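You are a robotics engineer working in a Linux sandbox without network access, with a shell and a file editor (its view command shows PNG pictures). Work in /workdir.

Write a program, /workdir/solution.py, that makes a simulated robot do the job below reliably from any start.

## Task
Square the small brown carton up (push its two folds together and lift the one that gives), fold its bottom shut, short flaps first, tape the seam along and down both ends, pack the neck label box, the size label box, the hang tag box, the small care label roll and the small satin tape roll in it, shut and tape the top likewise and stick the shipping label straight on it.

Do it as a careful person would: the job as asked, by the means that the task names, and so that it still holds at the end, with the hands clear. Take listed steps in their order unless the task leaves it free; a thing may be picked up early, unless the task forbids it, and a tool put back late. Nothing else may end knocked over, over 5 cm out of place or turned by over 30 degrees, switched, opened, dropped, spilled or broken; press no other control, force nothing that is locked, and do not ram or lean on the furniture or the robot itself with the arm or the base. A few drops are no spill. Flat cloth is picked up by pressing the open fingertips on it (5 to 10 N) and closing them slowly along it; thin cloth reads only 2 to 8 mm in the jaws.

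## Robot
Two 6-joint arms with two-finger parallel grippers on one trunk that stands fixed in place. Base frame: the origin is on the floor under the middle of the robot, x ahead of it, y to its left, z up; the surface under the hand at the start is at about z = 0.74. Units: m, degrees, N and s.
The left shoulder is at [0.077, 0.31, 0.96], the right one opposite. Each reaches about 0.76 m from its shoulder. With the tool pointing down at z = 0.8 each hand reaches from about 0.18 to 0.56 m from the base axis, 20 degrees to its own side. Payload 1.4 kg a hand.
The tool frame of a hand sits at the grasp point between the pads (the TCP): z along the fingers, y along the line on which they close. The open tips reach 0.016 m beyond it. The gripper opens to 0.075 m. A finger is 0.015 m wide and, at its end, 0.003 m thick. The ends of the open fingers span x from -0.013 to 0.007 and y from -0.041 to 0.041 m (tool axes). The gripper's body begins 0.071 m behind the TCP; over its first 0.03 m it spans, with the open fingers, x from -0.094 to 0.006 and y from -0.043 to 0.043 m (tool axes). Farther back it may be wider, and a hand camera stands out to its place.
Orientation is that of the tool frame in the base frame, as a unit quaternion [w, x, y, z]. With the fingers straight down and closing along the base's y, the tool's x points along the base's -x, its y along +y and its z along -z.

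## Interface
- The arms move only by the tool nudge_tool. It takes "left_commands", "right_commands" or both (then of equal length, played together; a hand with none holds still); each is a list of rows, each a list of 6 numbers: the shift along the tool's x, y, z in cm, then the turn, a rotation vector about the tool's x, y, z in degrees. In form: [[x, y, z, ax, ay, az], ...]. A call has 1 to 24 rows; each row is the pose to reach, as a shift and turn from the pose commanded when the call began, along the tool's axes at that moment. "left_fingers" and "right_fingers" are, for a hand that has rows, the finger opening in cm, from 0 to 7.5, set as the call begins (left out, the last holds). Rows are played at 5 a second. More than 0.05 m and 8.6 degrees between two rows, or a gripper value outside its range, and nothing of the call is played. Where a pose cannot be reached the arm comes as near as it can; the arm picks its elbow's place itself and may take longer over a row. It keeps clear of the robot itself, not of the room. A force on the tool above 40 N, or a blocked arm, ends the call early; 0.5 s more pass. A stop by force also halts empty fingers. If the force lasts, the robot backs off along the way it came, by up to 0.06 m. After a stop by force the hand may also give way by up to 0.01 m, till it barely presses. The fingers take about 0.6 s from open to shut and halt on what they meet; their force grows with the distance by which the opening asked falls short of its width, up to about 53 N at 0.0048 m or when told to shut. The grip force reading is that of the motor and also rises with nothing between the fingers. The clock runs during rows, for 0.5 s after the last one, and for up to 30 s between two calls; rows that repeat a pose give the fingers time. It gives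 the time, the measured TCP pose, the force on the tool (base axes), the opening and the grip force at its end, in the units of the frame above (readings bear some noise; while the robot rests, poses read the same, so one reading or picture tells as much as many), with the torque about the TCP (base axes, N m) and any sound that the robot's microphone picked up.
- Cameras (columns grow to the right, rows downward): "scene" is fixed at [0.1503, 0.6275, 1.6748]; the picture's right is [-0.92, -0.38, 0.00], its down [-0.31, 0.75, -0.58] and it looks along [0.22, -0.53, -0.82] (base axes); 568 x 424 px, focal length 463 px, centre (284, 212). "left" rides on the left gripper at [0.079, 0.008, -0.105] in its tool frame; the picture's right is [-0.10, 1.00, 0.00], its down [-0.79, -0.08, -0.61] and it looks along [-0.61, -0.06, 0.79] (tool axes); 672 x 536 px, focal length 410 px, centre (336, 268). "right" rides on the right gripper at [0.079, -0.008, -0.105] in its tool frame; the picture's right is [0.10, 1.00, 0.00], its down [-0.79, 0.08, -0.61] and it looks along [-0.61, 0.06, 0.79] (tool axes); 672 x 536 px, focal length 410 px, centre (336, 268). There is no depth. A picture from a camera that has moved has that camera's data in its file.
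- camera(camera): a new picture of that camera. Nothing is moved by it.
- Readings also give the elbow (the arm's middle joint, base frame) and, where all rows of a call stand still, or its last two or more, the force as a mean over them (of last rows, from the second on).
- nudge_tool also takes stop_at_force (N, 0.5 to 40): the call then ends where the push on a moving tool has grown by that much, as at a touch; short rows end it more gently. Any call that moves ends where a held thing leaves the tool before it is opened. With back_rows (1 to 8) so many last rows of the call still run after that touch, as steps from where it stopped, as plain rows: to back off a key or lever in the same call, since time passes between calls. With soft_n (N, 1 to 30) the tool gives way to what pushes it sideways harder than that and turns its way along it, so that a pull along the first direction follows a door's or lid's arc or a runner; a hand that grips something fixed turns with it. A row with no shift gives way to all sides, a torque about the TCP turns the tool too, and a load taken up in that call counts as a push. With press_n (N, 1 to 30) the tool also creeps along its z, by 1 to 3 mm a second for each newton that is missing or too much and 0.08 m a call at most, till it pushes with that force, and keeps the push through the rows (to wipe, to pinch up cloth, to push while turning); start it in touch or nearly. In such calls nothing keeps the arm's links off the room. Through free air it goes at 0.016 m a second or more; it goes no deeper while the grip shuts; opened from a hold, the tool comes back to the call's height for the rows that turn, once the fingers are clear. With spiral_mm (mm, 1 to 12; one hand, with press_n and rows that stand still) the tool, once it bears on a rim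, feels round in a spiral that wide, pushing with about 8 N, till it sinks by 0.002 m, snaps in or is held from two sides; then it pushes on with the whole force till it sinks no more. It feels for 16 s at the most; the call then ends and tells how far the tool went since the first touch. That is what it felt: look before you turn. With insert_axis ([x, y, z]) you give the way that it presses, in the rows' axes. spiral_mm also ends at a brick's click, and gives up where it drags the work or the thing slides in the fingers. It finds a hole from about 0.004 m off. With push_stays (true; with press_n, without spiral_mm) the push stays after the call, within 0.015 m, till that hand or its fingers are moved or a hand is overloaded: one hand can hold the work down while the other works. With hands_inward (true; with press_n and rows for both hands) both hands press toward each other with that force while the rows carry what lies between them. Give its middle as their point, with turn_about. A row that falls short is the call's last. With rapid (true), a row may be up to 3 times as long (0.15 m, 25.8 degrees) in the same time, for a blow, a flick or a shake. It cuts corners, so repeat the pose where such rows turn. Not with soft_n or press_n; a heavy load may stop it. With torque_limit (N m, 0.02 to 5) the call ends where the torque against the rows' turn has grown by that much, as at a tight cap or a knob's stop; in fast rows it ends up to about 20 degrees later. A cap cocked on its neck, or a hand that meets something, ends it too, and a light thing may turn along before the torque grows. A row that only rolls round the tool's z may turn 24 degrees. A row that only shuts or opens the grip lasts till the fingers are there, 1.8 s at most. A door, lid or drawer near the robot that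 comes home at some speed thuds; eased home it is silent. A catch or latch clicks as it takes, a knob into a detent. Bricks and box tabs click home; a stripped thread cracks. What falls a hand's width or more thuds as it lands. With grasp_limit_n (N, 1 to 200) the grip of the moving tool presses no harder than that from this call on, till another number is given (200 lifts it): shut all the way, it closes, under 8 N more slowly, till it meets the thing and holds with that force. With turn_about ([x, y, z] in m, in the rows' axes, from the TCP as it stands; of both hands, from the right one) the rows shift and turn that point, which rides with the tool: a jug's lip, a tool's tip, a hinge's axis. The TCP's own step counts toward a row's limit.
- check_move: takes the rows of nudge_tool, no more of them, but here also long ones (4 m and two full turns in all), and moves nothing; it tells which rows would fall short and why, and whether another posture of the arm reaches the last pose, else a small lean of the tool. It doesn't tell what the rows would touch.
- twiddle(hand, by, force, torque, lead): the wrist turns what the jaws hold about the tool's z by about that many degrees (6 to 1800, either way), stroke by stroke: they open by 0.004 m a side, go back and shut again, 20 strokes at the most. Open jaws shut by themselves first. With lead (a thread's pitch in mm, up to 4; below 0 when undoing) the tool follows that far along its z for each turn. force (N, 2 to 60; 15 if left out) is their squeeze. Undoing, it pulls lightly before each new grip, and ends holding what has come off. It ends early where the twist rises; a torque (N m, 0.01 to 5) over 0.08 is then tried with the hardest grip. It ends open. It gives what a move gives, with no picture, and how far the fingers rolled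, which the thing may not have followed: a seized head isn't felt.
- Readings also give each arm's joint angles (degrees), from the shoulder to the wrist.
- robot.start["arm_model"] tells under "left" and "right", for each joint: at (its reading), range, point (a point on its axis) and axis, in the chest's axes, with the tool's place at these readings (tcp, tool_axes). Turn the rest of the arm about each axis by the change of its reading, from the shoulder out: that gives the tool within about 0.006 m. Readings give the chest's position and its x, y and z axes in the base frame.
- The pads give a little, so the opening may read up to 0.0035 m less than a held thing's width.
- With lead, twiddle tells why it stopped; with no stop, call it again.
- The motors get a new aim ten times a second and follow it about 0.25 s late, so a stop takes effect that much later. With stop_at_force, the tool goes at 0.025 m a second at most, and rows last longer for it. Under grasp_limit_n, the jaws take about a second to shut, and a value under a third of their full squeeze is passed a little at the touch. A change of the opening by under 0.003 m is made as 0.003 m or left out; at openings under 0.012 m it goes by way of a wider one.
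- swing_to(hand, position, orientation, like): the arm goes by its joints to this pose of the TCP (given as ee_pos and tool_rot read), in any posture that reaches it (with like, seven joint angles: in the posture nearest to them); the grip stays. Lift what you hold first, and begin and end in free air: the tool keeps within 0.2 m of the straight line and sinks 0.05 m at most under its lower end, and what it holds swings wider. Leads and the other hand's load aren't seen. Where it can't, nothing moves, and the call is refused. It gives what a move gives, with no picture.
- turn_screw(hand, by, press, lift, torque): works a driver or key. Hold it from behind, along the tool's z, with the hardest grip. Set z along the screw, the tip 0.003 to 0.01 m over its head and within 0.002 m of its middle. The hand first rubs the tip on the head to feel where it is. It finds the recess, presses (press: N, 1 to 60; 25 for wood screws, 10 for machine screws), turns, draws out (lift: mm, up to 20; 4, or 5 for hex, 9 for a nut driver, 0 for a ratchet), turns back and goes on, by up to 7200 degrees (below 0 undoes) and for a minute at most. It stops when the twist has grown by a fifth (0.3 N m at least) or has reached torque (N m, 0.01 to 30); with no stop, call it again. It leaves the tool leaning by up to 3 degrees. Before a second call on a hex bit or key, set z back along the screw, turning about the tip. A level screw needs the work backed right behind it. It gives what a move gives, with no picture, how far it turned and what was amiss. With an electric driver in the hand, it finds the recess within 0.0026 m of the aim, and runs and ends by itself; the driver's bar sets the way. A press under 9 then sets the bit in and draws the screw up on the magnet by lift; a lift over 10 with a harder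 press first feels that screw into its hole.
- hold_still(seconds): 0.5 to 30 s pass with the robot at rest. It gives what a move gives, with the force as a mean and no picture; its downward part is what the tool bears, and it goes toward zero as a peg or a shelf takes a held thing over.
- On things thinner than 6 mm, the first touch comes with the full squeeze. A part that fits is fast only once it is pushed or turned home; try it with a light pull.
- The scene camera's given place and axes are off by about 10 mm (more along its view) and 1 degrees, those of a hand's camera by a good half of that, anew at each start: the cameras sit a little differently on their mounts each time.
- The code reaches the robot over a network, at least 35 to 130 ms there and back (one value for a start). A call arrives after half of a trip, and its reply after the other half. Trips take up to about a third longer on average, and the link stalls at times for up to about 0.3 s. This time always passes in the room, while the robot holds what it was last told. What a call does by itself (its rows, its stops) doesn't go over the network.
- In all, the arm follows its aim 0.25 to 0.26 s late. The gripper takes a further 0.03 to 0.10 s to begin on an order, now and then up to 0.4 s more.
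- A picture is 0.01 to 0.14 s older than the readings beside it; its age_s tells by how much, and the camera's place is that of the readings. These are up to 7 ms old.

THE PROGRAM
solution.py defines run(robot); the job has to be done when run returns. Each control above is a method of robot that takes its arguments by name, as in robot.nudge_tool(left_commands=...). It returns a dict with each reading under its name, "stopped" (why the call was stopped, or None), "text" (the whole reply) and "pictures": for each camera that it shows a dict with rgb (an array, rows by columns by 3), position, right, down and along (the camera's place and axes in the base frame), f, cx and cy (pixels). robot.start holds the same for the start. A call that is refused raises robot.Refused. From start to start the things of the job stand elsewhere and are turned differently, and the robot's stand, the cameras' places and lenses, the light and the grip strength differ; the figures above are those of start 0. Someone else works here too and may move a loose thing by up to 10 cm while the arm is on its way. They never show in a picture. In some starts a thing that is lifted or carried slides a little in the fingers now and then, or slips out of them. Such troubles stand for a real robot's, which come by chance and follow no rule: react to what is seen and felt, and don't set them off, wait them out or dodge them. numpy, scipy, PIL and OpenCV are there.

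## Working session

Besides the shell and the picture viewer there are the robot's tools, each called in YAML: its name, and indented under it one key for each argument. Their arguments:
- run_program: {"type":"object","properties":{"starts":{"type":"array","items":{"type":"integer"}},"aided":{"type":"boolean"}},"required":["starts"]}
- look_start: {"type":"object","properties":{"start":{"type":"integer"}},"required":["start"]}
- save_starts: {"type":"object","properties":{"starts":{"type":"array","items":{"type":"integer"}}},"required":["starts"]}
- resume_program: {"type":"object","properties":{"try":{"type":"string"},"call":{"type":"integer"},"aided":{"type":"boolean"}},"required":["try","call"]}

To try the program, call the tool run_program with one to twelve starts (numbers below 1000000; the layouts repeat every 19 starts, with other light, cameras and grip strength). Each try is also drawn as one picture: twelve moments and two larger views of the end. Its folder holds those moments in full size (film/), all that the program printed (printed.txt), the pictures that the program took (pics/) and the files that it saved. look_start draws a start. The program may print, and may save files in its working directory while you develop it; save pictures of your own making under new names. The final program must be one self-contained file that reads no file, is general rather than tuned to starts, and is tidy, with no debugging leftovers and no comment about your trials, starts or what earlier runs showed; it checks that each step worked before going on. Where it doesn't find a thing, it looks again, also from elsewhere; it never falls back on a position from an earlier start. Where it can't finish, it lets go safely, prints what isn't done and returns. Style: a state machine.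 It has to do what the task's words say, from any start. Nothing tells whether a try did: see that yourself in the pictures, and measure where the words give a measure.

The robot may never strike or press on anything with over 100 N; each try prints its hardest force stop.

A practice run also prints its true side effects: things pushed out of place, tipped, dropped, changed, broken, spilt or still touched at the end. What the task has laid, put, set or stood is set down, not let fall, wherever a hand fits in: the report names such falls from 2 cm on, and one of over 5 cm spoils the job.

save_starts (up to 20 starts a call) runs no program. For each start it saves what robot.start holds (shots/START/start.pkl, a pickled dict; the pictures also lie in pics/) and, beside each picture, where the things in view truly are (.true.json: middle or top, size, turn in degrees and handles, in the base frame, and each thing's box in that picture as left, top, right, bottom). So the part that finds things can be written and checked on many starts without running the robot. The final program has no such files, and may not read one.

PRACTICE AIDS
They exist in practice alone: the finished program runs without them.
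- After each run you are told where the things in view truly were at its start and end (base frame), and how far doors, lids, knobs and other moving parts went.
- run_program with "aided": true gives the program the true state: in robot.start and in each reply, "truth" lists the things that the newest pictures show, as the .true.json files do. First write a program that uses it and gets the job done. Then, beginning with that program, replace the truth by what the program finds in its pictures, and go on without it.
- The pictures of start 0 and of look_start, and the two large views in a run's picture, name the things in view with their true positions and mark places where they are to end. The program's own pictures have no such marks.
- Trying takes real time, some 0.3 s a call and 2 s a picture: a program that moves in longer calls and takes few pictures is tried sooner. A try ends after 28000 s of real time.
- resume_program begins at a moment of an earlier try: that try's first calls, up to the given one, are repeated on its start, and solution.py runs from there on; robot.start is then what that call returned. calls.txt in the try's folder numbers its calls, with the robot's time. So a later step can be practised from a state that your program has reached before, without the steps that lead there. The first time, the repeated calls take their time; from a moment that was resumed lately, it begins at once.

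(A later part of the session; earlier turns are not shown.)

```bash
cd /workdir && cat src/g_fitting.py src/h_eyes.py
```

```text
# -------------------------------------------------------------------------------- fitting models to pictures

def filled(mask):
    """Each patch of a mask grown to its hull, so that print and labels on a thing count as part of it."""
    mask = cv2.morphologyEx(mask.astype(np.uint8), cv2.MORPH_OPEN, disc(1))
    for contour in cv2.findContours(cv2.dilate(mask, disc(2)), cv2.RETR_EXTERNAL, cv2.CHAIN_APPROX_SIMPLE)[0]:
        patch = cv2.drawContours(np.zeros_like(mask), [contour], 0, 1, -1) & mask
        cv2.fillConvexPoly(mask, cv2.convexHull(cv2.findNonZero(patch)), 1)
    return mask > 0


class Evidence:
    """What one picture says about a thing: 1 where it shows it, -1 where it does not, 0 where it cannot tell."""

    def __init__(self, view, thing, others=()):
        self.view = view
        unknown = ~view.clear | view.cover([solid for other in others for solid in other.solids()], 3)
        wanted = view.has(thing.colour) & ~unknown
        if not isinstance(thing, Label):
            unknown |= view.has(Colour.DARK)
        if not isinstance(thing, (Carton, Gun)):
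            wanted = filled(wanted)
        self.score = np.where(wanted, 1, np.where(unknown, 0, -1)).astype(np.int8)
        self.coarse = cv2.resize(self.score.astype(np.float32), None, fx=0.5, fy=0.5, interpolation=cv2.INTER_AREA)

    def amount(self, point, radius):
        """How many pixels show the colour near a point."""
        return (self.view.cover([point + radius * SPHERE]) & (self.score > 0)).sum()

    def overlap(self, solids):
        mask = silhouette([self.view.pixels(solid) for solid in solids], 0.5)
        return cv2.mean(self.coarse, mask)[0] * cv2.countNonZero(mask)

    def edges(self, solids, camera, reach):
        """Samples of the model's outline that the picture could show, and the nearest edge to each."""
        pixels = [project(camera, self.view.focal, solid) for solid in solids]
        flat, samples, first = np.vstack(pixels), [], 0
        for own in pixels:
            hull = cv2.convexHull(own.astype(np.float32), returnPoints=False).ravel() + first
            for i, j in zip(hull, np.roll(hull, -1)):
                count = int(min(math.dist(flat[i], flat[j]), 900) / 6 + 0.7)
                samples += [(i, j, (k + 0.5) / count) for k in range(count)]
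            first += len(own)
        i, j, t = np.reshape(samples, (-1, 3)).T
        i, j, t = i.astype(int), j.astype(int), t[:, None]
        way = flat[j] - flat[i]
        at, normal = flat[i] + way * t, unit(way[:, ::-1] * (1, -1))
        outer = lookup(silhouette(pixels), at[:, None] + normal[:, None] * vec(2, 4)[:, None]).max(1) == 0
        offsets = np.arange(-reach - 4, reach + 5)
        profile = lookup(self.score, at[:, None] + normal[:, None] * offsets[:, None]).astype(int)
        windows = np.lib.stride_tricks.sliding_window_view(profile, 9, axis=1)
        step = windows @ (0, 1, 1, 1, 0, -1, -1, -1, -1)
        best = np.argmax(np.where(step >= 5, step - 0.2 * np.abs(offsets[4:-4]), -99), axis=1)
        found = outer & (step.max(1) >= 5)
        testable = outer & (found | np.all(profile[:, reach:reach + 9:4] != 0, axis=1))
        near = at[found] + normal[found] * offsets[4:-4][best[found], None]
        return Edges(i[found], j[found], t[found], normal[found], self.sharpened(near, normal[found]), testable.sum())

    def sharpened(self, pixels, normals):
        """Moves each point along its normal to where the colour is halfway between inside and outside."""
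        if not len(pixels):
            return pixels
        places = (pixels[:, None] + normals[:, None] * np.linspace(-3.5, 3.5, 15)[:, None]).astype(np.float32)
        colours = cv2.remap(self.view.rgb, places[..., 0], places[..., 1], cv2.INTER_LINEAR).astype(float)
        colours -= 0.8 * colours.mean(2, keepdims=True)
        inside, outside = colours[:, :3].mean(1, keepdims=True), colours[:, -3:].mean(1, keepdims=True)
        share = ((colours - outside) * (inside - outside)).sum(2) / (((inside - outside) ** 2).sum(2) + 1)
        return pixels + normals * (np.clip(share, 0, 1).sum(1, keepdims=True) / 2 - 3.75)


@dataclass
class Edges:
    """Edge points of a picture, each tied to a place between two corners of the model."""
    first: np.ndarray
    second: np.ndarray
    share: np.ndarray
    normals: np.ndarray
    pixels: np.ndarray
    testable: int

    def misses(self, corner_pixels):
        a, b = corner_pixels[self.first], corner_pixels[self.second]
        return ((a + (b - a) * self.share - self.pixels) * self.normals).sum(1)


STAGES = ((18, 7.0), (9, 3.5), (5, 2.0), (3, 1.2))


def adjust(misses, x, scale):
    """Robust least squares for unknowns whose prior is zero with unit spread; also what the data tell of them."""
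    for _ in range(3):
        r = misses(x)
        J = np.column_stack([(misses(x + 1e-3 * e) - r) / 1e-3 for e in np.eye(len(x))])
        weights = 1 / ((1 + (r / scale) ** 2) * scale) ** 2
        information = J.T @ (J * weights[:, None])
        x = x - np.linalg.solve(information + np.eye(len(x)), J.T @ (weights * r) + x)
    return x, information


def varied(thing, spreads, x):
    return replace(thing, **{key: getattr(thing, key) + spread * float(v)
                             for (key, spread), v in zip(spreads.items(), x)})


def search(thing, evidence, spreads):
    """The nearby state of a thing that covers most of its colour and least else, and that cover."""
    def cost(x):
        solids = varied(thing, spreads, x).marks()
        return -sum(item.overlap(solids) for item in evidence) / size + 0.01 * x @ x

    size = 1 + sum(item.view.cover(thing.marks()).sum() for item in evidence) / 4
    count = len(spreads)
    simplex = np.vstack([np.zeros(count), np.eye(count)]) - 0.3
    result = minimize(cost, simplex[0], method='Nelder-Mead',
                      options={'initial_simplex': simplex, 'xatol': 0.04, 'fatol': 0.004, 'maxfev': 50 * count})
    return varied(thing, spreads, result.x), -result.fun * size


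def refine(thing, evidence, spreads, start=None):
    """Fits a thing's outline to the edges; also the share of the outline that then lies on an edge."""
    def misses(x):
        points = varied(thing, spreads, x).points()
        slips = 1.5 * x[len(spreads):].reshape(-1, 2)
        return np.concatenate([found.misses(item.view.pixels(points) + slip)
                               for item, found, slip in zip(evidence, edges, slips)])

    x = np.r_[[(getattr(start or thing, key) - getattr(thing, key)) / spread for key, spread in spreads.items()],
              np.zeros(2 * len(evidence))]
    for reach, scale in STAGES:
        solids = varied(thing, spreads, x).marks()
        edges = [item.edges(solids, item.view.camera, reach + 2) for item in evidence]
        x = adjust(misses, x, scale)[0]
    return varied(thing, spreads, x), (np.abs(misses(x)) < 2).sum() / (8 + sum(found.testable for found in edges))


def fit(thing, views, spreads, others=()):
    """The state of a thing as the views show it, and how well it then matches them (0 to 1)."""
    def matters(other, view):
        nearer = math.dist(other.at(0, 0, 0), view.camera[:3, 3]) < math.dist(thing.at(0, 0, 0), view.camera[:3, 3])
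        return nearer or (other.colour | other.other_colours) & thing.colour

    evidence = [Evidence(view, thing, [other for other in others if matters(other, view)]) for view in views]
    return refine(thing, evidence, spreads, search(thing, evidence, spreads)[0])


# --------------------------------------------------------------------------------------------- calibration

ARM_SPREADS = np.r_[1, 1, 1.5, 3.5, 3.5, 3.5, [0.01] * 3, [0.6] * 3, [0.006] * 3, [0.7] * 3]
SIGHTING_SPREADS = vec(0.03, 0.03, 0.03, 6, 6, 6)
SIGHTING_NOISE = vec(0.0006, 0.0006, 0.0006, 0.12, 0.12, 0.12)
TIP_CORNER = vec(0.005, 0.0025, 0.017)


def nudge(x):
    return pose(turned(x[3:6]), x[:3])


def sighting(view, carton, roughly):
    """The camera's pose in the frame of the flat carton, with the weights of its six errors, or None."""
    evidence = Evidence(view, carton)
    if roughly:
        carton = search(carton, [evidence], {'x': 0.04, 'y': 0.04, 'yaw': 6})[0]
    solids, points, x = carton.solids(), carton.points(), np.zeros(6)

    def misses(y):
        return edges.misses(project(view.camera @ nudge(y * SIGHTING_SPREADS), view.focal, points))

    for reach, scale in STAGES:
        edges = evidence.edges(solids, view.camera @ nudge(x * SIGHTING_SPREADS), reach)
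        x, information = adjust(misses, x, scale)
    if (np.abs(misses(x)) < 1.5).sum() < max(50, 0.65 * edges.testable):
        return None
    spread = np.linalg.inv(information + 1e-3 * np.eye(6)) * np.outer(SIGHTING_SPREADS, SIGHTING_SPREADS)
    weights = np.linalg.cholesky(np.linalg.inv(spread + np.diag(SIGHTING_NOISE ** 2))).T
    return view, inverse(carton.frame) @ view.camera @ nudge(x * SIGHTING_SPREADS), weights


def fingertip_pixels(arm, views):
    """Where the open fingertips are in the picture: they stay grey while table and carton pass behind."""
    tint = np.mean([np.abs(view.rgb[..., 0].astype(np.float32) - view.rgb[..., 2]) for view in views], 0)
    tint, found = cv2.GaussianBlur(tint, (0, 0), 1.0), []
    for side in (1, -1):
        corner = (TIP_CORNER + EY * views[0].width / 2) * (1, side, 1)
        column, row = project(arm.lens, arm.focal, corner[None])[0].astype(int)
        window = tint[row - 45:row + 70, column - 60:column + 60]
        grey = (window < (np.percentile(window, 3) + np.median(window)) / 2).astype(np.uint8)
        _, labels, stats, _ = cv2.connectedComponentsWithStats(cv2.morphologyEx(grey, cv2.MORPH_OPEN, disc(1)))
        if len(stats) > 1:
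            rows, columns = np.nonzero(labels == 1 + np.argmax(stats[1:, 4]))
            if rows.min() > 3:
                found.append((corner, vec(column - 60 + columns[rows < rows.min() + 3].mean(),
                                          row - 45 + rows.min() - 0.5)))
    return found


def calibrate(arms, views, carton):
    """Finds the arms' joint offsets, bases and camera mounts from their views of the flat carton."""
    spreads = {'x': 0.05, 'y': 0.05, 'yaw': 10}
    tips = {arm: fingertip_pixels(arm, [view for view in views if view.arm is arm]) for arm in arms}

    def adopt(x):
        for arm, values in zip(arms, x[3:].reshape(2, -1) * ARM_SPREADS):
            middle = pose(np.eye(3), (0.35, 0, 0.8))
            arm.offset, arm.mount = values[:6], nudge(values[12:])
            arm.base = middle @ nudge(values[6:12]) @ inverse(middle)
        return varied(carton, spreads, x)

    def errors(x):
        frame, out = adopt(x).frame, [x]
        for view, seen, weights in sightings:
            error = inverse(frame @ seen) @ view.arm.tool(view.q) @ view.lens @ view.arm.mount
            skew = deg(error[[2, 0, 1], [1, 2, 0]] - error[[1, 2, 0], [2, 0, 1]]) / 2
            out.append(weights @ np.r_[error[:3, 3], skew])
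        for arm in arms:
            out += [(project(arm.lens @ arm.mount, arm.focal, corner[None])[0] - pixel) / 2
                    for corner, pixel in tips[arm]]
        return np.concatenate(out)

    x = np.zeros(3 + 2 * len(ARM_SPREADS))
    for roughly in (True, False):
        now = adopt(x)
        sightings = [found for view in views if (found := sighting(view, now, roughly))]
        if min(sum(view.arm is arm for view, _, _ in sightings) for arm in arms) < 4:
            raise Setback('the flat carton was not seen well enough to calibrate the arms')
        x = least_squares(errors, x, loss='soft_l1', f_scale=3, max_nfev=12).x
        scatter = np.sqrt(np.mean(errors(x) ** 2))
        for view in views:
            view.arm.calibrated = True
            view.place()
    if scatter > 5:
        raise Setback('the views of the flat carton do not agree')
    return adopt(x)
# ------------------------------------------------------------------------------------------ finding things

PLACE = {'x': 0.015, 'y': 0.015, 'yaw': 6}
MATCH, SURE = 0.55, 0.78
UNSEEN = [block((0.17, -0.9, TABLE), (1.1, 0.9, 0.87)), block((0.62, -0.9, TABLE), (1.1, 0.9, 1.1))]
SURVEY = (((0.36, 0.36), (0.36, -0.47)), ((0.6, 0.32), (0.62, -0.36)), ((0.42, 0.1), (0.62, -0.08)))
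OUTSKIRTS = ((0.45, -0.62), (0.2, -0.62), (0.0, -0.65), (0.7, -0.55), (0.38, -0.2), (0.3, 0.52), (0.55, 0.52),
             (0.25, 0.15), (0.72, 0.1))


def unknowns(thing, spreads):
    """A roll has no turn to be seen."""
    return {key: spread for key, spread in spreads.items() if key != 'yaw' or not getattr(thing, 'round', False)}


def find(thing, views, spreads, others):
    """Searches whole pictures for a thing; its best fit and how well that matches."""
    evidence = [Evidence(view, thing, others) for view in views]
    points = apply(inverse(pose(rot_z(thing.yaw), (thing.x, thing.y, 0))), thing.points())
    middle, size = (points.min(0) + points.max(0)) / 2, np.ptp(points[:, :2], axis=0).max()

    def guess(point, yaw):
        return thing.placed((*(point - rot_z(yaw) @ middle)[:2], yaw))

    patches = [(abs(math.log(count / (1 + item.view.cover(guess(point, 0).marks()).sum()))), point)
               for item in evidence for point, count in item.view.blobs(item.score > 0, middle[2])]
    spreads = unknowns(thing, {**spreads, 'x': size / 6, 'y': size / 6, 'yaw': 15})
    yaws = range(-thing.period // 2, thing.period // 2, 20) if 'yaw' in spreads else [thing.yaw]
    tried, best = [], (thing, 0.0)
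    for misfit, point in sorted(patches, key=lambda patch: patch[0]):
        if misfit > 1.5 or len(tried) == 5 or best[1] > SURE:
            break
        if all(math.dist(point, earlier) > size / 2 for earlier in tried):
            tried.append(point)
            near = sorted(evidence, key=lambda item: -item.amount(point, size / 2))[:3]
            guesses = sorted((guess(point, yaw) for yaw in yaws),
                             key=lambda each: -sum(item.overlap(each.marks()) for item in near))
            rough = max((search(each, near, spreads) for each in guesses[:4]), key=lambda result: result[1])[0]
            best = max(best, refine(rough, near, spreads), key=lambda result: result[1])
    return best


class Table:
    """Where the table top is, from the pixels that show it and those that show the floor beside it."""
    CORNER, CELL = vec(-0.2, -0.85), 0.01

    def __init__(self, views):
        cells = np.stack(np.meshgrid(np.arange(102), np.arange(155), 0, indexing='ij'), -1)[:, :, 0]
        cells = cells * self.CELL + (*self.CORNER, TABLE)
        top, floor = (sum(lookup(view.has(colour), view.pixels(cells)).astype(int) for view in views)
                      for colour in (Colour.TABLE, Colour.FLOOR))
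        mask = cv2.morphologyEx((top > 3 * floor).astype(np.uint8), cv2.MORPH_OPEN, disc(2))
        _, labels, stats, _ = cv2.connectedComponentsWithStats(mask)
        areas = stats[1:, 4]
        if not len(areas) or areas.max() < 500:
            raise Setback('the table was not seen')
        large = np.isin(labels, 1 + np.flatnonzero(areas > areas.max() / 4)).astype(np.uint8)
        inside = cv2.fillConvexPoly(np.zeros_like(mask), cv2.convexHull(cv2.findNonZero(large)), 1)
        inside[cv2.morphologyEx((floor > top).astype(np.uint8), cv2.MORPH_OPEN, disc(2)) > 0] = 0
        within, without = (cv2.distanceTransform(part, cv2.DIST_L2, 5) for part in (inside, 1 - inside))
        self.depth = (within - without) * self.CELL

    def margin(self, points):
        """How far inside the table's edge each point lies."""
        cells = np.clip(np.rint((points[..., :2] - self.CORNER) / self.CELL), 0, np.subtract(self.depth.shape, 1))
        return self.depth[cells[..., 0].astype(int), cells[..., 1].astype(int)]


def patch(x, y):
    return lattice([block((x - 0.15, y - 0.15, TABLE), (x + 0.15, y + 0.15, TABLE))], 0.075)


class Eyes:
    """Takes the hand cameras to where they see things, and keeps the scene up to date."""

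    def __init__(self, rig, scene):
        self.rig, self.scene = rig, scene

    def shoot(self, subjects, boxes, distances=(0.42, 0.56), elevations=(50, 88), earlier=(), side=EZ):
        """A picture by each arm of the points given for it, rather from one side and not as the earlier ones."""
        goals = {}
        for arm, points in subjects.items():
            other = self.rig.other(arm)
            Q, cameras, shown = viewpoints(arm, points, distances, elevations, boxes,
                                           other.balls(goals.get(other, other.aim)))
            novelty = np.min([np.linalg.norm(cameras[:, :3, 3] - view.camera[:3, 3], axis=1) for view in earlier]
                             + [np.full(len(Q), 0.15)], axis=0)
            merit = 4 * shown + 8 * novelty - cameras[:, :3, 2] @ side - np.abs(Q - arm.aim).max(1) / 150
            if len(Q):
                goals[arm] = Q[np.argmax(merit)]
        if goals:
            self.rig.travel(goals, boxes, grip=OPEN, rest=1)
        return [self.rig.photograph(arm) for arm in goals]

    def survey(self):
        """Calibrates the arms against the flat carton, finds every thing and gives the table."""
        self.scene.clear()
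        views = [view for spots in SURVEY
                 for view in self.shoot({arm: patch(*spot) for arm, spot in zip(self.rig.arms, spots)}, UNSEEN)]
        blank = self.rough_blank(views)
        for arm in self.rig.arms:
            views += self.walk_round(arm, blank)
        self.scene.note(calibrate(self.rig.arms, views, blank))
        board, quality = find(Board(0, 0, 0), views, {}, self.scene.values())
        if quality > 0.3:
            self.scene.note(board)
        for thing in (Gun(0.45, -0.5, 0), Label(0.6, -0.3, 0), *sorted(GOODS, key=lambda good: good.colour)[::-1]):
            self.seek(thing, views, self.rig.arms, UNSEEN)
        label = self.scene['shipping label']
        feeder = max((Feeder(label.x, label.y, label.yaw + turn) for turn in (0, 180)),
                     key=lambda each: sum((view.cover(each.solids()) & view.has(each.colour)).sum() for view in views))
        self.scene.note(label.placed(self.scene.note(feeder).place))
        return Table(views)

    @staticmethod
    def rough_blank(views):
        """The flat carton is by far the largest patch of card."""
        patches = [(size * math.dist(point, view.camera[:3, 3]) ** 2, point) for view in views
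                   for point, size in view.blobs(view.has(Colour.CARD), TABLE)]
        if not patches:
            raise Setback('the flat carton was not found')
        point = max(patches, key=lambda each: each[0])[1]
        evidence = [Evidence(view, Carton(0, 0, 0)) for view in views]
        guesses = [Carton(*(point + rot_z(yaw) @ EY * WIDTH / 2)[:2], yaw) for yaw in range(-50, 51, 25)]
        return max((search(guess, evidence, {'x': 0.04, 'y': 0.04, 'yaw': 15}) for guess in guesses),
                   key=lambda result: result[1])[0]

    def walk_round(self, arm, blank):
        """Pictures of the flat carton from postures as unlike each other as can be."""
        other = self.rig.other(arm)
        self.rig.travel({other: other.rest}, UNSEEN)
        points = np.array([blank.at(0, y, z) for y in np.linspace(-0.185, 0.185, 6) for z in (-0.127, 0.127)])
        Q, _, shown = viewpoints(arm, points, (0.27, 0.48), (38, 88), UNSEEN, other.balls(other.aim))
        if not len(Q):
            raise Setback('the flat carton cannot be looked at')
        Q, chosen, views = Q[shown >= min(0.7, np.percentile(shown, 80))], [arm.aim], []
        for _ in range(8):
            unlike = np.linalg.norm((Q[:, None] - np.array(chosen)) * (1.5, 1.5, 1, 1, 1.5, 0.6), axis=2).min(1)
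            chosen.append(Q[np.argmax(unlike)])
        while len(chosen) > 1:
            nearest = 1 + np.argmin(np.abs(np.array(chosen[1:]) - arm.aim).max(1))
            self.rig.travel({arm: chosen.pop(nearest)}, UNSEEN, rest=1)
            views.append(self.rig.photograph(arm))
        return views

    def seek(self, thing, views, arms, boxes):
        """Finds a thing in the pictures at hand, or else looks over the table for it, adding to them."""
        spots = sorted([*OUTSKIRTS, *sum(SURVEY, ())], key=lambda spot: math.dist(spot, thing.place[:2]))
        new = views
        while True:
            found, quality = find(thing, new, {}, self.scene.others(thing))
            if quality > MATCH:
                return self.scene.note(found)
            if not spots:
                raise Setback(f'the {thing.name} was not found')
            spot = spots.pop(0)
            arm = min(arms, key=lambda each: math.dist(each.root[:2], spot))
            new = self.shoot({arm: patch(*spot)}, boxes + self.scene.boxes(), (0.36, 0.56), earlier=views)
            views += new

    def match(self, states, views, spreads):
        """The thing as the pictures show it, starting from the states that it may be in; or None."""
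        others, spreads, best = self.scene.others(states[0]), unknowns(states[0], spreads), (None, MATCH)
        for fitting, state in itertools.product((fit, find), states):
            found, quality = fitting(state, views, spreads, others)
            if quality > best[1]:
                best = replace(found, yaw=state.yaw + wrap(found.yaw - state.yaw, state.period)), quality
            if best[1] > SURE or (best[0] and state is states[-1]):
                return self.scene.note(best[0])
        return None

    def look(self, thing, arms, otherwise=(), **spreads):
        """Looks at a thing that is expected in that state, or else in others; spreads name what may differ."""
        views = []
        self.scene.note(thing)
        size = np.ptp(thing.points(), axis=0).max()
        for further in (0.0, 0.08):
            distances = (0.17 + 0.45 * size + further, 0.3 + 0.6 * size + further)
            points = thing.points()[::3 if isinstance(thing, Carton) else 1]
            views += self.shoot(dict.fromkeys(arms, points), self.scene.boxes(), distances, (40, 80), views)
            found = views and self.match([thing, *otherwise], views, {**PLACE, **spreads})
            if found:
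                return found
        if isinstance(thing, Carton):
            raise Setback('the carton does not look as it should')
        return self.seek(thing, views, arms, [])

    def glance(self, thing, arm):
        """A last look from where the hand hovers, in case the thing has been moved meanwhile."""
        found = self.match([thing], [self.rig.photograph(arm)], PLACE)
        if not found:
            self.look(thing, [arm])
        if not found or np.any(np.abs(found.place - thing.place) > (0.025, 0.025, 15)):
            raise Setback(f'the {thing.name} is not where it was')
        return found

    def share(self, points, normal, colour, arm):
        """The share of some points on a surface that have a colour, or None if they cannot be seen."""
        for view in self.shoot({arm: points}, self.scene.boxes(), (0.2, 0.36), (20, 85), side=3 * unit(normal + EZ)):
            pixels = view.pixels(points)
            if view.shows(points) > 0.5 and unit(view.camera[:3, 3] - points.mean(0)) @ normal > 0.2:
                return lookup(view.has(colour), pixels).sum() / lookup(view.clear, pixels).sum()
        return None
```

```bash
cd /workdir && cat src/i_handling.py src/j_layout.py
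```

```text
# ------------------------------------------------------------------------------ how the hands take the carton

DRAG_SPOTS = {'left': [(x, y) for y in (0.06, 0.0) for x in (-0.03, -0.08, 0.03, 0.09)],
              'right': [(x, y) for y in (-0.19, -0.14) for x in (0.0, -0.06, 0.05, 0.1)]}
OVERBEND, SPRUNG, HANGING = 112, 53, 44


def drag_poses(arm, blanks, spot, turn):
    """The fingertips on one spot of the flat carton, as it passes through these places."""
    points = [blank.over(*spot, 0.009) for blank in blanks]
    return [tip_at(down(arm.bearing(point) + turn, 14 * cos(turn), -14 * sin(turn)), point) for point in points]


def fence_pose(tube, wall):
    """The left fingertips against the left fold of the lying tube; the hand leans off the rising wall."""
    lean = np.interp(wall, (20, 60, 100), (-13, -30, -52))
    return tip_at(down(tube.yaw, 0, lean), tube.over(0, LENGTH / 2 + 0.005, 0.001))


def arc_pose(tube, wall):
    """The right fingertips beside the right fold, which rises on an arc."""
    lean, out, low = (np.interp(wall, (2, 7, 30, 70, 130), values)
                      for values in ((-8, -8, 0, 12, 30), (6, 6, 5, 4, 12), (8, 6, 10, 16, 16)))
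    fold = vec(0, -LENGTH / 2 - WIDTH * cos(wall), CARD + WIDTH * sin(wall))
    return tip_at(down(tube.yaw, 0, lean), tube.over(*(fold - vec(0, out, low) / 1000)))


def righting_poses(tube, stood, slant, side):
    """The way in to the upper bottom flap of the lying tube, the swing that stands it up, and the way out."""
    def hand(pitch, yaw, point):
        return tip_at(rot_z(yaw) @ rot(EY, pitch) @ rot_z(slant) @ axes(EX, EY * side), point)

    start = tube.over(-0.097, -WIDTH * cos(tube.wall), 1.5 * CARD + WIDTH * sin(tube.wall))
    end = stood.at(*stood.across / 2)
    entry = [hand(35, tube.yaw, start + tube.toward(d)) for d in ((-0.06, 0, 0.04), (-0.035, -0.01, 0), ZERO)]
    swing = [hand(35, tube.yaw, start + EZ * 0.045)]
    for pitch, height in ((42, 0.24), (60, 0.275), (80, 0.265), (93, 0.245), (93, 0.222)):
        share = np.interp(pitch, (35, 80), (0, 1))
        x, y, _ = start + (end - start) * share
        swing.append(hand(pitch, tube.yaw + (stood.yaw - tube.yaw) * share, vec(x, y, TABLE + height)))
    return entry, swing, [shifted(swing[-1], EZ * 0.01 - swing[-1][:3, 2] * 0.04)]


def pinch_pose(arm, carton, lift=0.0):
    """The fingers about the standing short flap on the arm's side."""
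    point = carton.at(0, arm.side * (LENGTH + CARD) / 2, SHORT_HINGE + FLAP - 0.028 + lift)
    return tip_at(down(carton.yaw + carton.wall - 90, 35), point)


def passing(start, end, step=0.015, turn=4.0):
    """The states through which a carton passes, the last one included."""
    def state(carton):
        return vec(carton.x, carton.y, carton.yaw, carton.yaw + carton.wall)

    return [replace(end.placed(values), wall=values[3] - values[2])
            for values in steps(state(start), state(end), vec(step, step, turn, turn))]


def sheared(stood):
    """The standing tube pushed past square, to the stop of its folds, so that it then stays square."""
    return replace(stood, x=stood.x + 0.027, y=stood.y + 0.01, yaw=stood.yaw - 33, wall=138.0)


@dataclass(frozen=True)
class Fold:
    """Folds a flap by pressing the slanted edge of the shut fingers down on its free edge.

    The push is nearly vertical, so it pins the carton rather than shoving it. Lean, pitch and force are
    given at the flap angles KNOTS.
    """
    flap: str
    along: float
    leans: tuple
    pitches: tuple
    forces: tuple
    KNOTS, TILTS, EDGE = (0, 17, 45, 58, 80, 92), (16, 18, 20, 18, 6, 0), 0.021

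    @property
    def short(self):
        return self.flap in ('left', 'right')

    def point(self, angle, out):
        """A point on the outside of the flap, that far from its hinge."""
        o = FLAPS[self.flap]
        span, hinge, way = (LENGTH, SHORT_HINGE, EX) if self.short else (WIDTH, LONG_HINGE, EY)
        return (o * (span + CARD) / 2 + EZ * hinge + way * self.along
                + (EZ * cos(angle) - o * sin(angle)) * out + (o * cos(angle) + EZ * sin(angle)) * 0.002)

    def pose(self, carton, angle):
        o = FLAPS[self.flap]
        lean, pitch = (np.interp(angle, self.KNOTS, values) for values in (self.leans, self.pitches))
        R = rot(-EY if self.short else -EX, pitch) @ axes(o * sin(lean) - EZ * cos(lean), o)
        lower = -np.sign(R[2, 1]) * min(1, pitch / 10)
        slant = vec(-0.677, 0.13 * lower, -0.736)
        rise, run = R @ slant @ EZ, -R @ slant @ o
        flush, out = 90 - azimuth((run, rise)), FLAP - self.EDGE * math.hypot(run, rise)
        touch = self.point(min(angle, flush), FLAP) + self.point(max(angle, flush), out) - self.point(flush, out)
        return carton.frame @ pose(R, touch - R @ (vec(-0.003, 0.003 * lower, 0.017) + self.EDGE * slant))

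    def push(self, carton, angle):
        tilt, force = (np.interp(angle, self.KNOTS, values) for values in (self.TILTS, self.forces))
        return carton.toward(-FLAPS[self.flap] * sin(tilt) - EZ * cos(tilt)) * force

    def press(self, arm, carton, start, end):
        angles = steps(start, end, 6.5)
        return arm.along([self.pose(carton, a) for a in angles], [self.push(carton, a) for a in angles])


RIGHT_FOLD = Fold('right', 0.01, (26,) * 6, (24, 22, 18.5, 17, 14.5, 12.5), (2.5, 5, 3.5, 3.5, 3.5, 3.5))
LEFT_FOLD = Fold('left', -0.02, (30, 30, 30, 30, 34, 37), (18, 15, 9.5, 7, 3, 3), (2.5, 5, 3.5, 3.5, 6, 6))
BRIDGE = Fold('left', -0.017, (31,) * 6, (6,) * 6, (3.5,) * 6)
FAR_FOLD = Fold('far', 0.08, (3, 3, 3, -0.5, -6.5, -8), (57, 57, 57, 54, 48, 47), (4, 8.5, 5.5, 5.5, 6.2, 7))
NEAR_FOLD = Fold('near', 0.055, (21, 21, 21, 22, 31, 35.5), (25, 25, 21, 18, 12, 12), (4.8, 10, 6.6, 6.6, 7.4, 8.4))


def pin_pose(carton):
    """The right fingertips on the far flap, to keep it shut while the near one is folded."""
    return tip_at(down(carton.yaw, 38, 30), carton.at(0.035, -0.085, LID))


def cage_pose(arm, carton, out=0.0, up=0.0):
    """The half open fingers about a corner of the shut carton; the two hands take opposite corners."""
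    pitch, inset = (22, 0.013) if arm.side > 0 else (31, 0.011)
    corner = vec(-WIDTH / 2 - CARD, LENGTH / 2 + CARD, 0) + unit(EX - EY) * (inset - out)
    point = carton.at(*corner * arm.side + EZ * (LID - 0.019 + up))
    return tip_at(rot(rot_z(arm.bearing(point)) @ -EY, pitch) @ down(carton.yaw - 45), point)


SPIT_GRIP, SPIT_CLEAR, SPIT_DOWN, SPIT_ROLL = 0.105, 0.15, 0.074, 165


def spit_pose(arm, carton, height, roll, out=0.0):
    """The shut fingertips on an end wall, by which the hands roll the carton over as on a spit."""
    z = -arm.side * EY * cos(15) + (EX * sin(55) - EZ * cos(55)) * sin(15)
    R = rot_z(carton.yaw) @ axes(z, rot(EY, roll - 60) @ -EZ)
    return tip_at(R, carton.over(0, arm.side * (LENGTH / 2 + CARD + out), height))


# ------------------------------------------------------------------- how they take the gun, goods and label

HOVER = 0.045
TURNING_GRIP = pose(rot(EY, -12) @ np.diag([-1.0, 1, -1]), (-0.085, -0.019, -0.003))
TAPING_GRIP = pose(np.diag([1.0, -1, -1]), (-0.037, -0.019, -0.005))
ROLLER = vec(0.1415, -0.0505, 0)
GUN_LOAD, GUN_SAG, HANDLE = (0.45, vec(0.062, -0.01, 0)), vec(0.002, 0.002, 0.007), 0.022
GUN_BALLS = np.array([(*apply(inverse(TAPING_GRIP), ball[:3]), ball[3]) for ball in (
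    *((0.038 + 0.03 * cos(a), 0.008 + 0.03 * sin(a), 0, 0.03) for a in range(0, 360, 60)),
    *((*ROLLER[:2], z, 0.014) for z in (-0.015, 0.015)), (0.12, -0.03, 0, 0.028),
    *((x, -0.019, 0, 0.02) for x in (-0.14, -0.11, -0.08, -0.05)))])

# The roller's way: its place along the seam and over the top, the gun's lean, and the push along and up.
TAPE_RISE = np.array([(-0.16, 0, -10, 0, 0), (-0.14, -0.039, -10, 0, 0), (-0.1255, -0.039, -10, 1, 0),
                      (-0.1255, -0.039, -10, 4, 0), (-0.1255, -0.004, -8, 3, 0), (-0.1255, 0.016, -5, 0, 0),
                      (-0.11, 0.02, 0, 0, 0), (-0.108, 0.012, 0, 0, -5), (-0.03, 0.012, 5, 1, -5)])
TAPE_FALL = np.array([TAPE_RISE[-1], (0.03, 0.012, 20, 0, -5), (0.07, 0.012, 54, 0, -5), (0.1, 0.012, 54, 0, -5),
                      (0.112, 0.012, 54, 0, -3), (0.13, 0.004, 54, 0, 0), (0.13, -0.01, 54, 0, 0),
                      (0.1255, -0.01, 54, -4.5, -1), (0.1255, -0.043, 54, -4.5, 0)])
TAPE_CUT = np.array([TAPE_FALL[-1], (0.1255, -0.043, 54, 0, 0), (0.15, -0.043, 54, 0, 0), (0.17, 0.05, 20, 0, 0)])


def taping_pose(carton, along, over, lean):
    R = np.column_stack([(0, -sin(lean), -cos(lean)), (0, -cos(lean), sin(lean)), -EX])
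    return shifted(carton.frame @ pose(R, vec(0, along, LID + over) - R @ ROLLER) @ TAPING_GRIP, GUN_SAG)


def rolling(arm, carton, way, step):
    rows = [row for a, b in zip(way, way[1:]) for row in steps(a, b, vec(step, step, 5, 9, 9))]
    poses = [taping_pose(carton, *row[:3]) for row in rows]
    forces = [carton.toward((0, *row[3:])) for row in rows]
    lever = apply(inverse(TAPING_GRIP), ROLLER)
    return arm.along(poses, [np.r_[force, np.cross(T[:3, :3] @ lever, force)] for T, force in zip(poses, forces)])


def anchor_poses(carton):
    """Ways for the left hand to pin the carton beside the seam while the gun rolls down the left end."""
    return [tip_at(down(carton.yaw + yaw, pitch) @ rot_z(roll), carton.at(0.056, 0.08, LID))
            for yaw in (-120, -135, -105) for pitch in (55, 63, 45) for roll in (0, -20, 20, -40, 40)]


@dataclass(frozen=True)
class Grasp:
    """A hand about a good, across its width; the fingers point along its x, that far beyond its middle."""
    arm: Arm
    good: Good
    pitch: float
    offset: float = 0.0

    @property
    def opening(self):
        return min(OPEN, self.good.size[1] + 0.022)

    def pose(self, good):
        point = good.at(self.offset + 0.007 * math.tan(rad(self.pitch)), 0, good.size[2] - 0.016)
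        return tip_at(down(good.yaw, self.pitch), point)

    def ease(self, good, boxes):
        T = self.pose(good)
        return ease(self.arm, [T, raised(T, HOVER)], TRUNK + boxes, self.opening, gap=0.006)


@dataclass(frozen=True)
class Berth:
    """A good's place on the carton's middle line: how far right of its middle and how far above its floor."""
    along: float
    layer: float
    pitch: float
    offset: float

    def holding(self, good, carton):
        x, y, z = carton.over(0, -self.along, 2 * CARD + 0.0005 + self.layer)
        return replace(good, x=x, y=y, yaw=carton.yaw - 90, base=z)


BERTHS = {'neck label box': Berth(0.058, 0, 46, 0.018), 'size label box': Berth(0.069, 0.034, 46, 0.007),
          'hang tag box': Berth(-0.044, 0, -3, 0.031), 'care label roll': Berth(-0.004, 0.036, 3, 0),
          'satin tape roll': Berth(-0.066, 0.036, -7, 0)}


def threaded(arm, start, width, held, carton):
    """Poses from inside the carton up past its standing flaps, each as clear of them as reach allows."""
    changes = np.array(list(itertools.product(np.linspace(-1, 1, 5), (-1, 0, 1), np.linspace(-1, 1, 5), (-1, 0, 1))))
    ahead, aside, boxes, poses = carton.toward(EY), carton.toward(EX), carton.boxes()[:8], [start]
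    shifts = changes[:, :2] @ (0.01 * ahead, 0.004 * aside) + EZ * 0.018
    turns = turned(changes[:, 2:] @ (5 * aside, 2 * ahead))
    while poses[-1][2, 3] < TABLE + 0.235:
        R, p = turns @ poses[-1][:3, :3], poses[-1][:3, 3] + shifts
        Q, room = arm.solve(R, p)
        gaps = box_gaps(*arm.balls(Q, width, held), boxes).min(1)
        merit = (np.minimum(gaps, 0.016) / 0.003 + np.minimum(room, 12) / 2
                 + np.minimum(arm.solve(R, p + EZ * 0.04)[1], 12) / 8 - 0.1 * (changes ** 2).sum(1))
        poses.append(pose(R[np.argmax(merit)], p[np.argmax(merit)]))
    return poses


LABEL_PINCH, LABEL_ACROSS = 0.018, 0.038


def peeling_poses(label, slant):
    """The way in to the overhanging end of the label, and the way off the feeder with it."""
    R = rot_z(label.yaw + slant) @ rot(EY, 18) @ axes(EX, EY)
    return [tip_at(R, label.at(LABEL_PINCH - 0.05 - back, 0, up))
            for back, up in ((0.045, 0), (0, 0), (0.04, 0.02), (0.09, 0.06))]


def laying_pose(carton, slant, up):
    """The right hand holding the label aslant, with its free end on the far flap."""
    R, free = rot_z(carton.yaw + 90) @ rot(EY, 28) @ rot_z(slant) @ axes(EX, EY), 0.1 - LABEL_PINCH
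    return tip_at(R, carton.at(LABEL_ACROSS, 0.05 - free * cos(28), LID + free * sin(28) + up))


def dab_pose(carton, along, across=0.0):
    return tip_at(down(carton.yaw - 90, 40), carton.at(LABEL_ACROSS + across, along, LID))
# --------------------------------------------------------------------------------- where each step takes place

SHIFTS = sorted(itertools.product(np.arange(-0.08, 0.061, 0.02), np.arange(-0.08, 0.161, 0.02), (0, -8, 8)))
GOODS_TOP = TABLE + 0.048


def gap(points, boxes):
    return box_gaps(points[None], 0.0, boxes).min()


def stood_up(blank):
    x, y, _ = blank.over(-0.037, 0.008, 0)
    return Carton(x, y, blank.yaw, 'inverted', HANGING)


@dataclass
class Reach:
    """Some poses that an arm must take in a step."""
    arm: Arm
    poses: list
    width: float = 0.0
    held: object = None

    def ease(self, boxes):
        return ease(self.arm, self.poses, TRUNK + boxes, self.width, self.held)

    def points(self):
        centres, radii = self.arm.balls(self.arm.postures(self.poses)[0], self.width, self.held)
        return (centres[:, :, None] + radii[:, None, None] * SPHERE).reshape(-1, 3)


class Layout:
    """Chooses a station for each step, within reach and clear of what must stay, and places for the goods."""

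    def __init__(self, rig, scene, table):
        self.arms = self.left, self.right = rig.arms
        self.scene, self.table = scene, table
        gun = scene['tape gun']
        self.fixed = scene.boxes(scene['carton'], gun, *GOODS)
        self.parked = self.parking(gun)
        self.before, after = self.fixed + gun.boxes(), self.fixed + self.parked.boxes()
        self.blank = self.station(Carton(0.41, 0, 0), self.erecting, self.before)
        self.bottom = self.station(Carton(0.41, -0.02, 43, 'inverted', 90), self.closing, after)
        self.spit = self.station(Carton(0.39, 0.01, 0, 'inverted', 90), self.turning, after)
        self.top = self.station(Carton(0.41, -0.02, 43, 'upright', 90), self.closing, after)
        cartons = passing(sheared(stood_up(self.blank)), self.bottom) + passing(self.bottom, self.spit)
        points = [lattice(carton.boxes()) for carton in cartons]
        for cartons, reaches in (self.erecting(self.blank), self.closing(self.bottom), self.turning(self.spit)):
            points += [lattice(carton.boxes()) for carton in cartons] + [reach.points() for reach in reaches]
        self.needed = np.vstack(points)
        self.keep_out = None
        self.reserve([])

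    def merit(self, cartons, reaches, boxes):
        points = lattice([box for carton in cartons for box in carton.boxes()], 0.04)
        value = min(1.0, gap(points, TRUNK + boxes) / 0.02,
                    1 + self.table.margin(np.array([carton.over(0, 0, 0) for carton in cartons])).min() / 0.04 - 3)
        return min([value] + [reach.ease(boxes) for reach in reaches])

    def station(self, nominal, script, boxes):
        def cost(carton):
            return 4 * math.dist(carton.place[:2], nominal.place[:2]) + abs(carton.yaw - nominal.yaw) / 60

        return easiest([nominal.placed(nominal.place + shift) for shift in SHIFTS],
                       lambda carton: self.merit(*script(carton), boxes), cost)[0]

    def erecting(self, blank):
        walls, stood = (2, 30, 70, OVERBEND), stood_up(blank)
        standing = [stood, replace(stood, yaw=stood.yaw - 5, wall=90.0), sheared(stood)]
        reaches = [Reach(self.left, [fence_pose(blank, wall) for wall in walls]),
                   Reach(self.right, [arc_pose(blank, wall) for wall in walls]),
                   Reach(self.right, sum(self.righting(replace(blank, wall=SPRUNG), stood), []), 0.05)]
        reaches += [Reach(arm, [pinch_pose(arm, carton, 0.01) for carton in standing]
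                          + [pinch_pose(arm, stood, HOVER)], 0.04) for arm in self.arms]
        return [replace(blank, wall=wall) for wall in walls] + standing, reaches

    def righting(self, tube, stood):
        options = [righting_poses(tube, stood, slant, side) for slant in (30, 40, 20, 50) for side in (1, -1)]
        return max(options, key=lambda parts: min(self.right.room(sum(parts, [])), 12)
                   + 6 * ease(self.right, parts[0], TRUNK, 0.06))

    def closing(self, carton):
        reaches = [Reach(arm, [pinch_pose(arm, carton, lift) for lift in (0, HOVER)], 0.04) for arm in self.arms]
        for arm, folds in ((self.right, (RIGHT_FOLD, LEFT_FOLD)), (self.left, (FAR_FOLD, NEAR_FOLD))):
            reaches += [Reach(arm, [raised(fold.pose(carton, 0), 0.018), fold.pose(carton, 45), fold.pose(carton, 95)])
                        for fold in folds]
        way = [*TAPE_RISE[[0, 1, 6]], *TAPE_FALL[[0, 2]], *TAPE_CUT[2:]]
        reaches += [Reach(self.right, [raised(BRIDGE.pose(carton, 100), 0.06), pin_pose(carton)]),
                    Reach(self.right, [taping_pose(carton, *row[:3]) for row in way], HANDLE, GUN_BALLS)]
        if carton.stance == 'inverted':
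            reaches += self.caging(carton)
        else:
            slant = self.label_slant(self.scene['shipping label'], carton)
            reaches += [Reach(self.right, [laying_pose(carton, slant, up) for up in (-0.008, 0.04)], 0.015)]
        return [carton], reaches

    def caging(self, carton):
        return [Reach(arm, [cage_pose(arm, carton), cage_pose(arm, carton, 0.015, 0.04)], 0.05) for arm in self.arms]

    def turning(self, carton):
        upright = replace(carton, stance='upright')
        stages = ((SPIT_GRIP, 0, 0.02), (SPIT_CLEAR, 0), (SPIT_CLEAR, 80), (SPIT_CLEAR, SPIT_ROLL),
                  (SPIT_DOWN, SPIT_ROLL), (SPIT_DOWN, SPIT_ROLL, 0.025))
        reaches = [Reach(arm, [spit_pose(arm, carton, *stage) for stage in stages]) for arm in self.arms]
        reaches += [Reach(arm, [pinch_pose(arm, upright, lift) for lift in (0, HOVER)], 0.04) for arm in self.arms]
        berths = [(good, BERTHS[good.name]) for good in GOODS]
        reaches.append(Reach(self.left, [Grasp(self.left, good, berth.pitch, berth.offset).pose(
            berth.holding(good, upright)) for good, berth in berths], 0.06))
        return [carton, upright], reaches + self.caging(carton)

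    def label_slant(self, label, carton):
        """The angle at which the hand takes the label, so that it can both peel it off and lay it."""
        boxes = self.scene.boxes(carton, label, self.scene['label feeder'], self.parked, *GOODS)
        boxes += self.parked.boxes() + carton.shut().boxes()

        def merit(slant):
            laying = [laying_pose(carton, slant, up) for up in (-0.008, 0.04)]
            return min(ease(self.right, peeling_poses(label, slant), TRUNK + boxes, 0.03), self.right.room(laying) / 6)

        return easiest(range(-60, 16, 15), merit, lambda slant: abs(slant + 30) / 200)[0]

    def parking(self, gun):
        """Where the gun waits, turned so that the wrist can take it the way round that taping needs."""
        shape = apply(inverse(gun.frame), lattice(gun.boxes()))

        def merit(place):
            grips = [place.frame @ grip for grip in (TURNING_GRIP, TAPING_GRIP)]
            value = min(ease(self.right, grips + [raised(T, 0.07) for T in grips], TRUNK + self.fixed, 0.05),
                        self.table.margin(place.at(0.04, 0, 0)) / 0.06,
                        1.5 + self.table.margin(apply(place.frame, shape)).min() / 0.06)
            way = [T @ inverse(TURNING_GRIP) for T in line(gun.frame @ TURNING_GRIP, grips[0], 0.03, 15)]
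            return min(value, gap(np.vstack([apply(T, shape) for T in way]), self.fixed) / 0.025)

        def cost(place):
            inward = apply(place.frame, shape)[:, 1].max() + 0.35
            return math.dist(place.place[:2], gun.place[:2]) + 4 * max(0, inward) + abs(place.yaw - gun.yaw) / 500

        spots = itertools.product(np.arange(-0.1, 0.53, 0.025), np.arange(-0.7, -0.39, 0.025))
        places = [Gun(x, y, gun.yaw + wrap(self.right.bearing(vec(x, y)) + turn - gun.yaw))
                  for x, y in spots for turn in (76, 90, -76)]
        return easiest(places, merit, cost)[0]

    def route(self, blank):
        """The places through which the flat carton is dragged to its station."""
        end = self.blank
        vias = (blank, replace(blank, yaw=end.yaw), replace(end, yaw=blank.yaw), replace(blank, y=end.y))
        routes = [passing(blank, via, turn=3) + passing(via, end, turn=3) for via in vias]
        return min(routes, key=lambda route: len(route) / 2000 + sum(
            max(0, 0.015 - gap(lattice(carton.boxes(), 0.04), self.before)) for carton in route))

    def dragging(self, arm, route):
        options = [(k / 50 + abs(turn) / 200, drag_poses(arm, route, spot, turn))
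                   for k, spot in enumerate(DRAG_SPOTS[arm.name]) for turn in (0, -45, 45)]
        return easiest(options, lambda option: ease(arm, [raised(option[1][0], 0.04), *option[1]], TRUNK + self.before),
                       lambda option: option[0])[0][1]

    def anchor(self, carton):
        """The way of pinning the carton that leaves most room for the gun and the arm that holds it."""
        way = self.right.joints([taping_pose(carton, *row[:3]) for row in (*TAPE_FALL, *TAPE_CUT[:-1])])
        passing_arm, walls = self.right.balls(way, HANDLE, GUN_BALLS), self.scene.boxes(carton)

        def merit(T):
            between = ball_gaps(*self.left.balls(self.left.postures(T)[0], 0.0), *passing_arm).min()
            return min(ease(self.left, [T, raised(T, 0.02)], FIXTURES + walls), between / 0.025)

        return easiest(anchor_poses(carton), merit)[0]

    def reserve(self, cartons):
        """Keeps the goods off the room that the steps need, and off these further places of the carton."""
        points = np.vstack([self.needed, *(lattice(carton.boxes()) for carton in cartons)])
        self.keep_out = KDTree(points[points[:, 2] < GOODS_TOP, :2])

    def blocks(self, good):
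        return self.keep_out.query(lattice(good.boxes())[:, :2])[0].min() < 0.02

    def grasps(self, arm, good, pitches, offset=0.0):
        """The ways in which an arm can take a good as it stands, the easiest first."""
        bearing, boxes = arm.bearing(good.place), self.scene.boxes(good)
        nearest = bearing + wrap(good.yaw - bearing, 180)
        yaws = [bearing + turn for turn in (0, -30, 30, -60, 60, -90, 90)] if good.round else [nearest, nearest + 180]
        grasps = (Grasp(arm, replace(good, yaw=yaw), pitch, offset) for pitch in pitches for yaw in yaws)
        return (grasp for grasp in grasps if grasp.ease(grasp.good, boxes) > 0.6)

    def packing_grasp(self, good):
        berth = BERTHS[good.name]
        return next(self.grasps(self.left, good, [berth.pitch], berth.offset), None)

    def relocation(self, good, clearing):
        """A grasp and a better place for a good: out of the way, or handier for packing. None if there is none."""
        def rank(each):
            far = math.dist(self.left.root[:2], each.place[:2]) > 0.6
            return 4 * (clearing and self.blocks(each)) + (self.packing_grasp(each) is None) + far

        def carrying(place):
            for grasp in grasps:
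                bearing = grasp.arm.bearing(place.place)
                there = replace(place, yaw=bearing + (0 if good.round else wrap(place.yaw - bearing, 180)))
                if grasp.ease(there, boxes) > 0.9:
                    return grasp, there
            return None

        def merit(place):
            footprint = lattice(place.boxes())
            if taken.query(footprint[:, :2])[0].min() < 0.032 or self.table.margin(footprint).min() < 0.015:
                return -9.0
            value = rank(place)
            return 1.0 - value if value < present and carrying(place) else -9.0

        def cost(place):
            handy = 0.55 if BERTHS[good.name].pitch > 20 else 0.36
            return math.dist(place.place[:2], good.place[:2]) + abs(math.dist(self.left.root[:2], place.place[:2]) - handy)

        boxes, present = self.scene.boxes(good), rank(good)
        grasps = [grasp for arm in self.arms
                  for grasp in itertools.islice(self.grasps(arm, good, (10, 25, 40, 52, -5)), 0, None, 1 + 2 * good.round)]
        points = lattice(TRUNK[:1] + boxes)
        taken = KDTree(points[points[:, 2] < TABLE + 0.2, :2])
        spots = np.array(list(itertools.product(np.arange(0.2, 0.72, 0.025), np.arange(-0.35, 0.6, 0.025))))
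        spots = spots[(self.table.margin(spots) > 0.035) & (taken.query(spots)[0] > 0.055)]
        places = [good.placed((*spot, self.left.bearing(spot) + turn))
                  for spot in spots for turn in ((0,) if good.round else (0, -30, 30, 60))]
        if not grasps or not places:
            return None
        place, value = easiest(places, merit, cost)
        return carrying(place) if value > -9 else None
```

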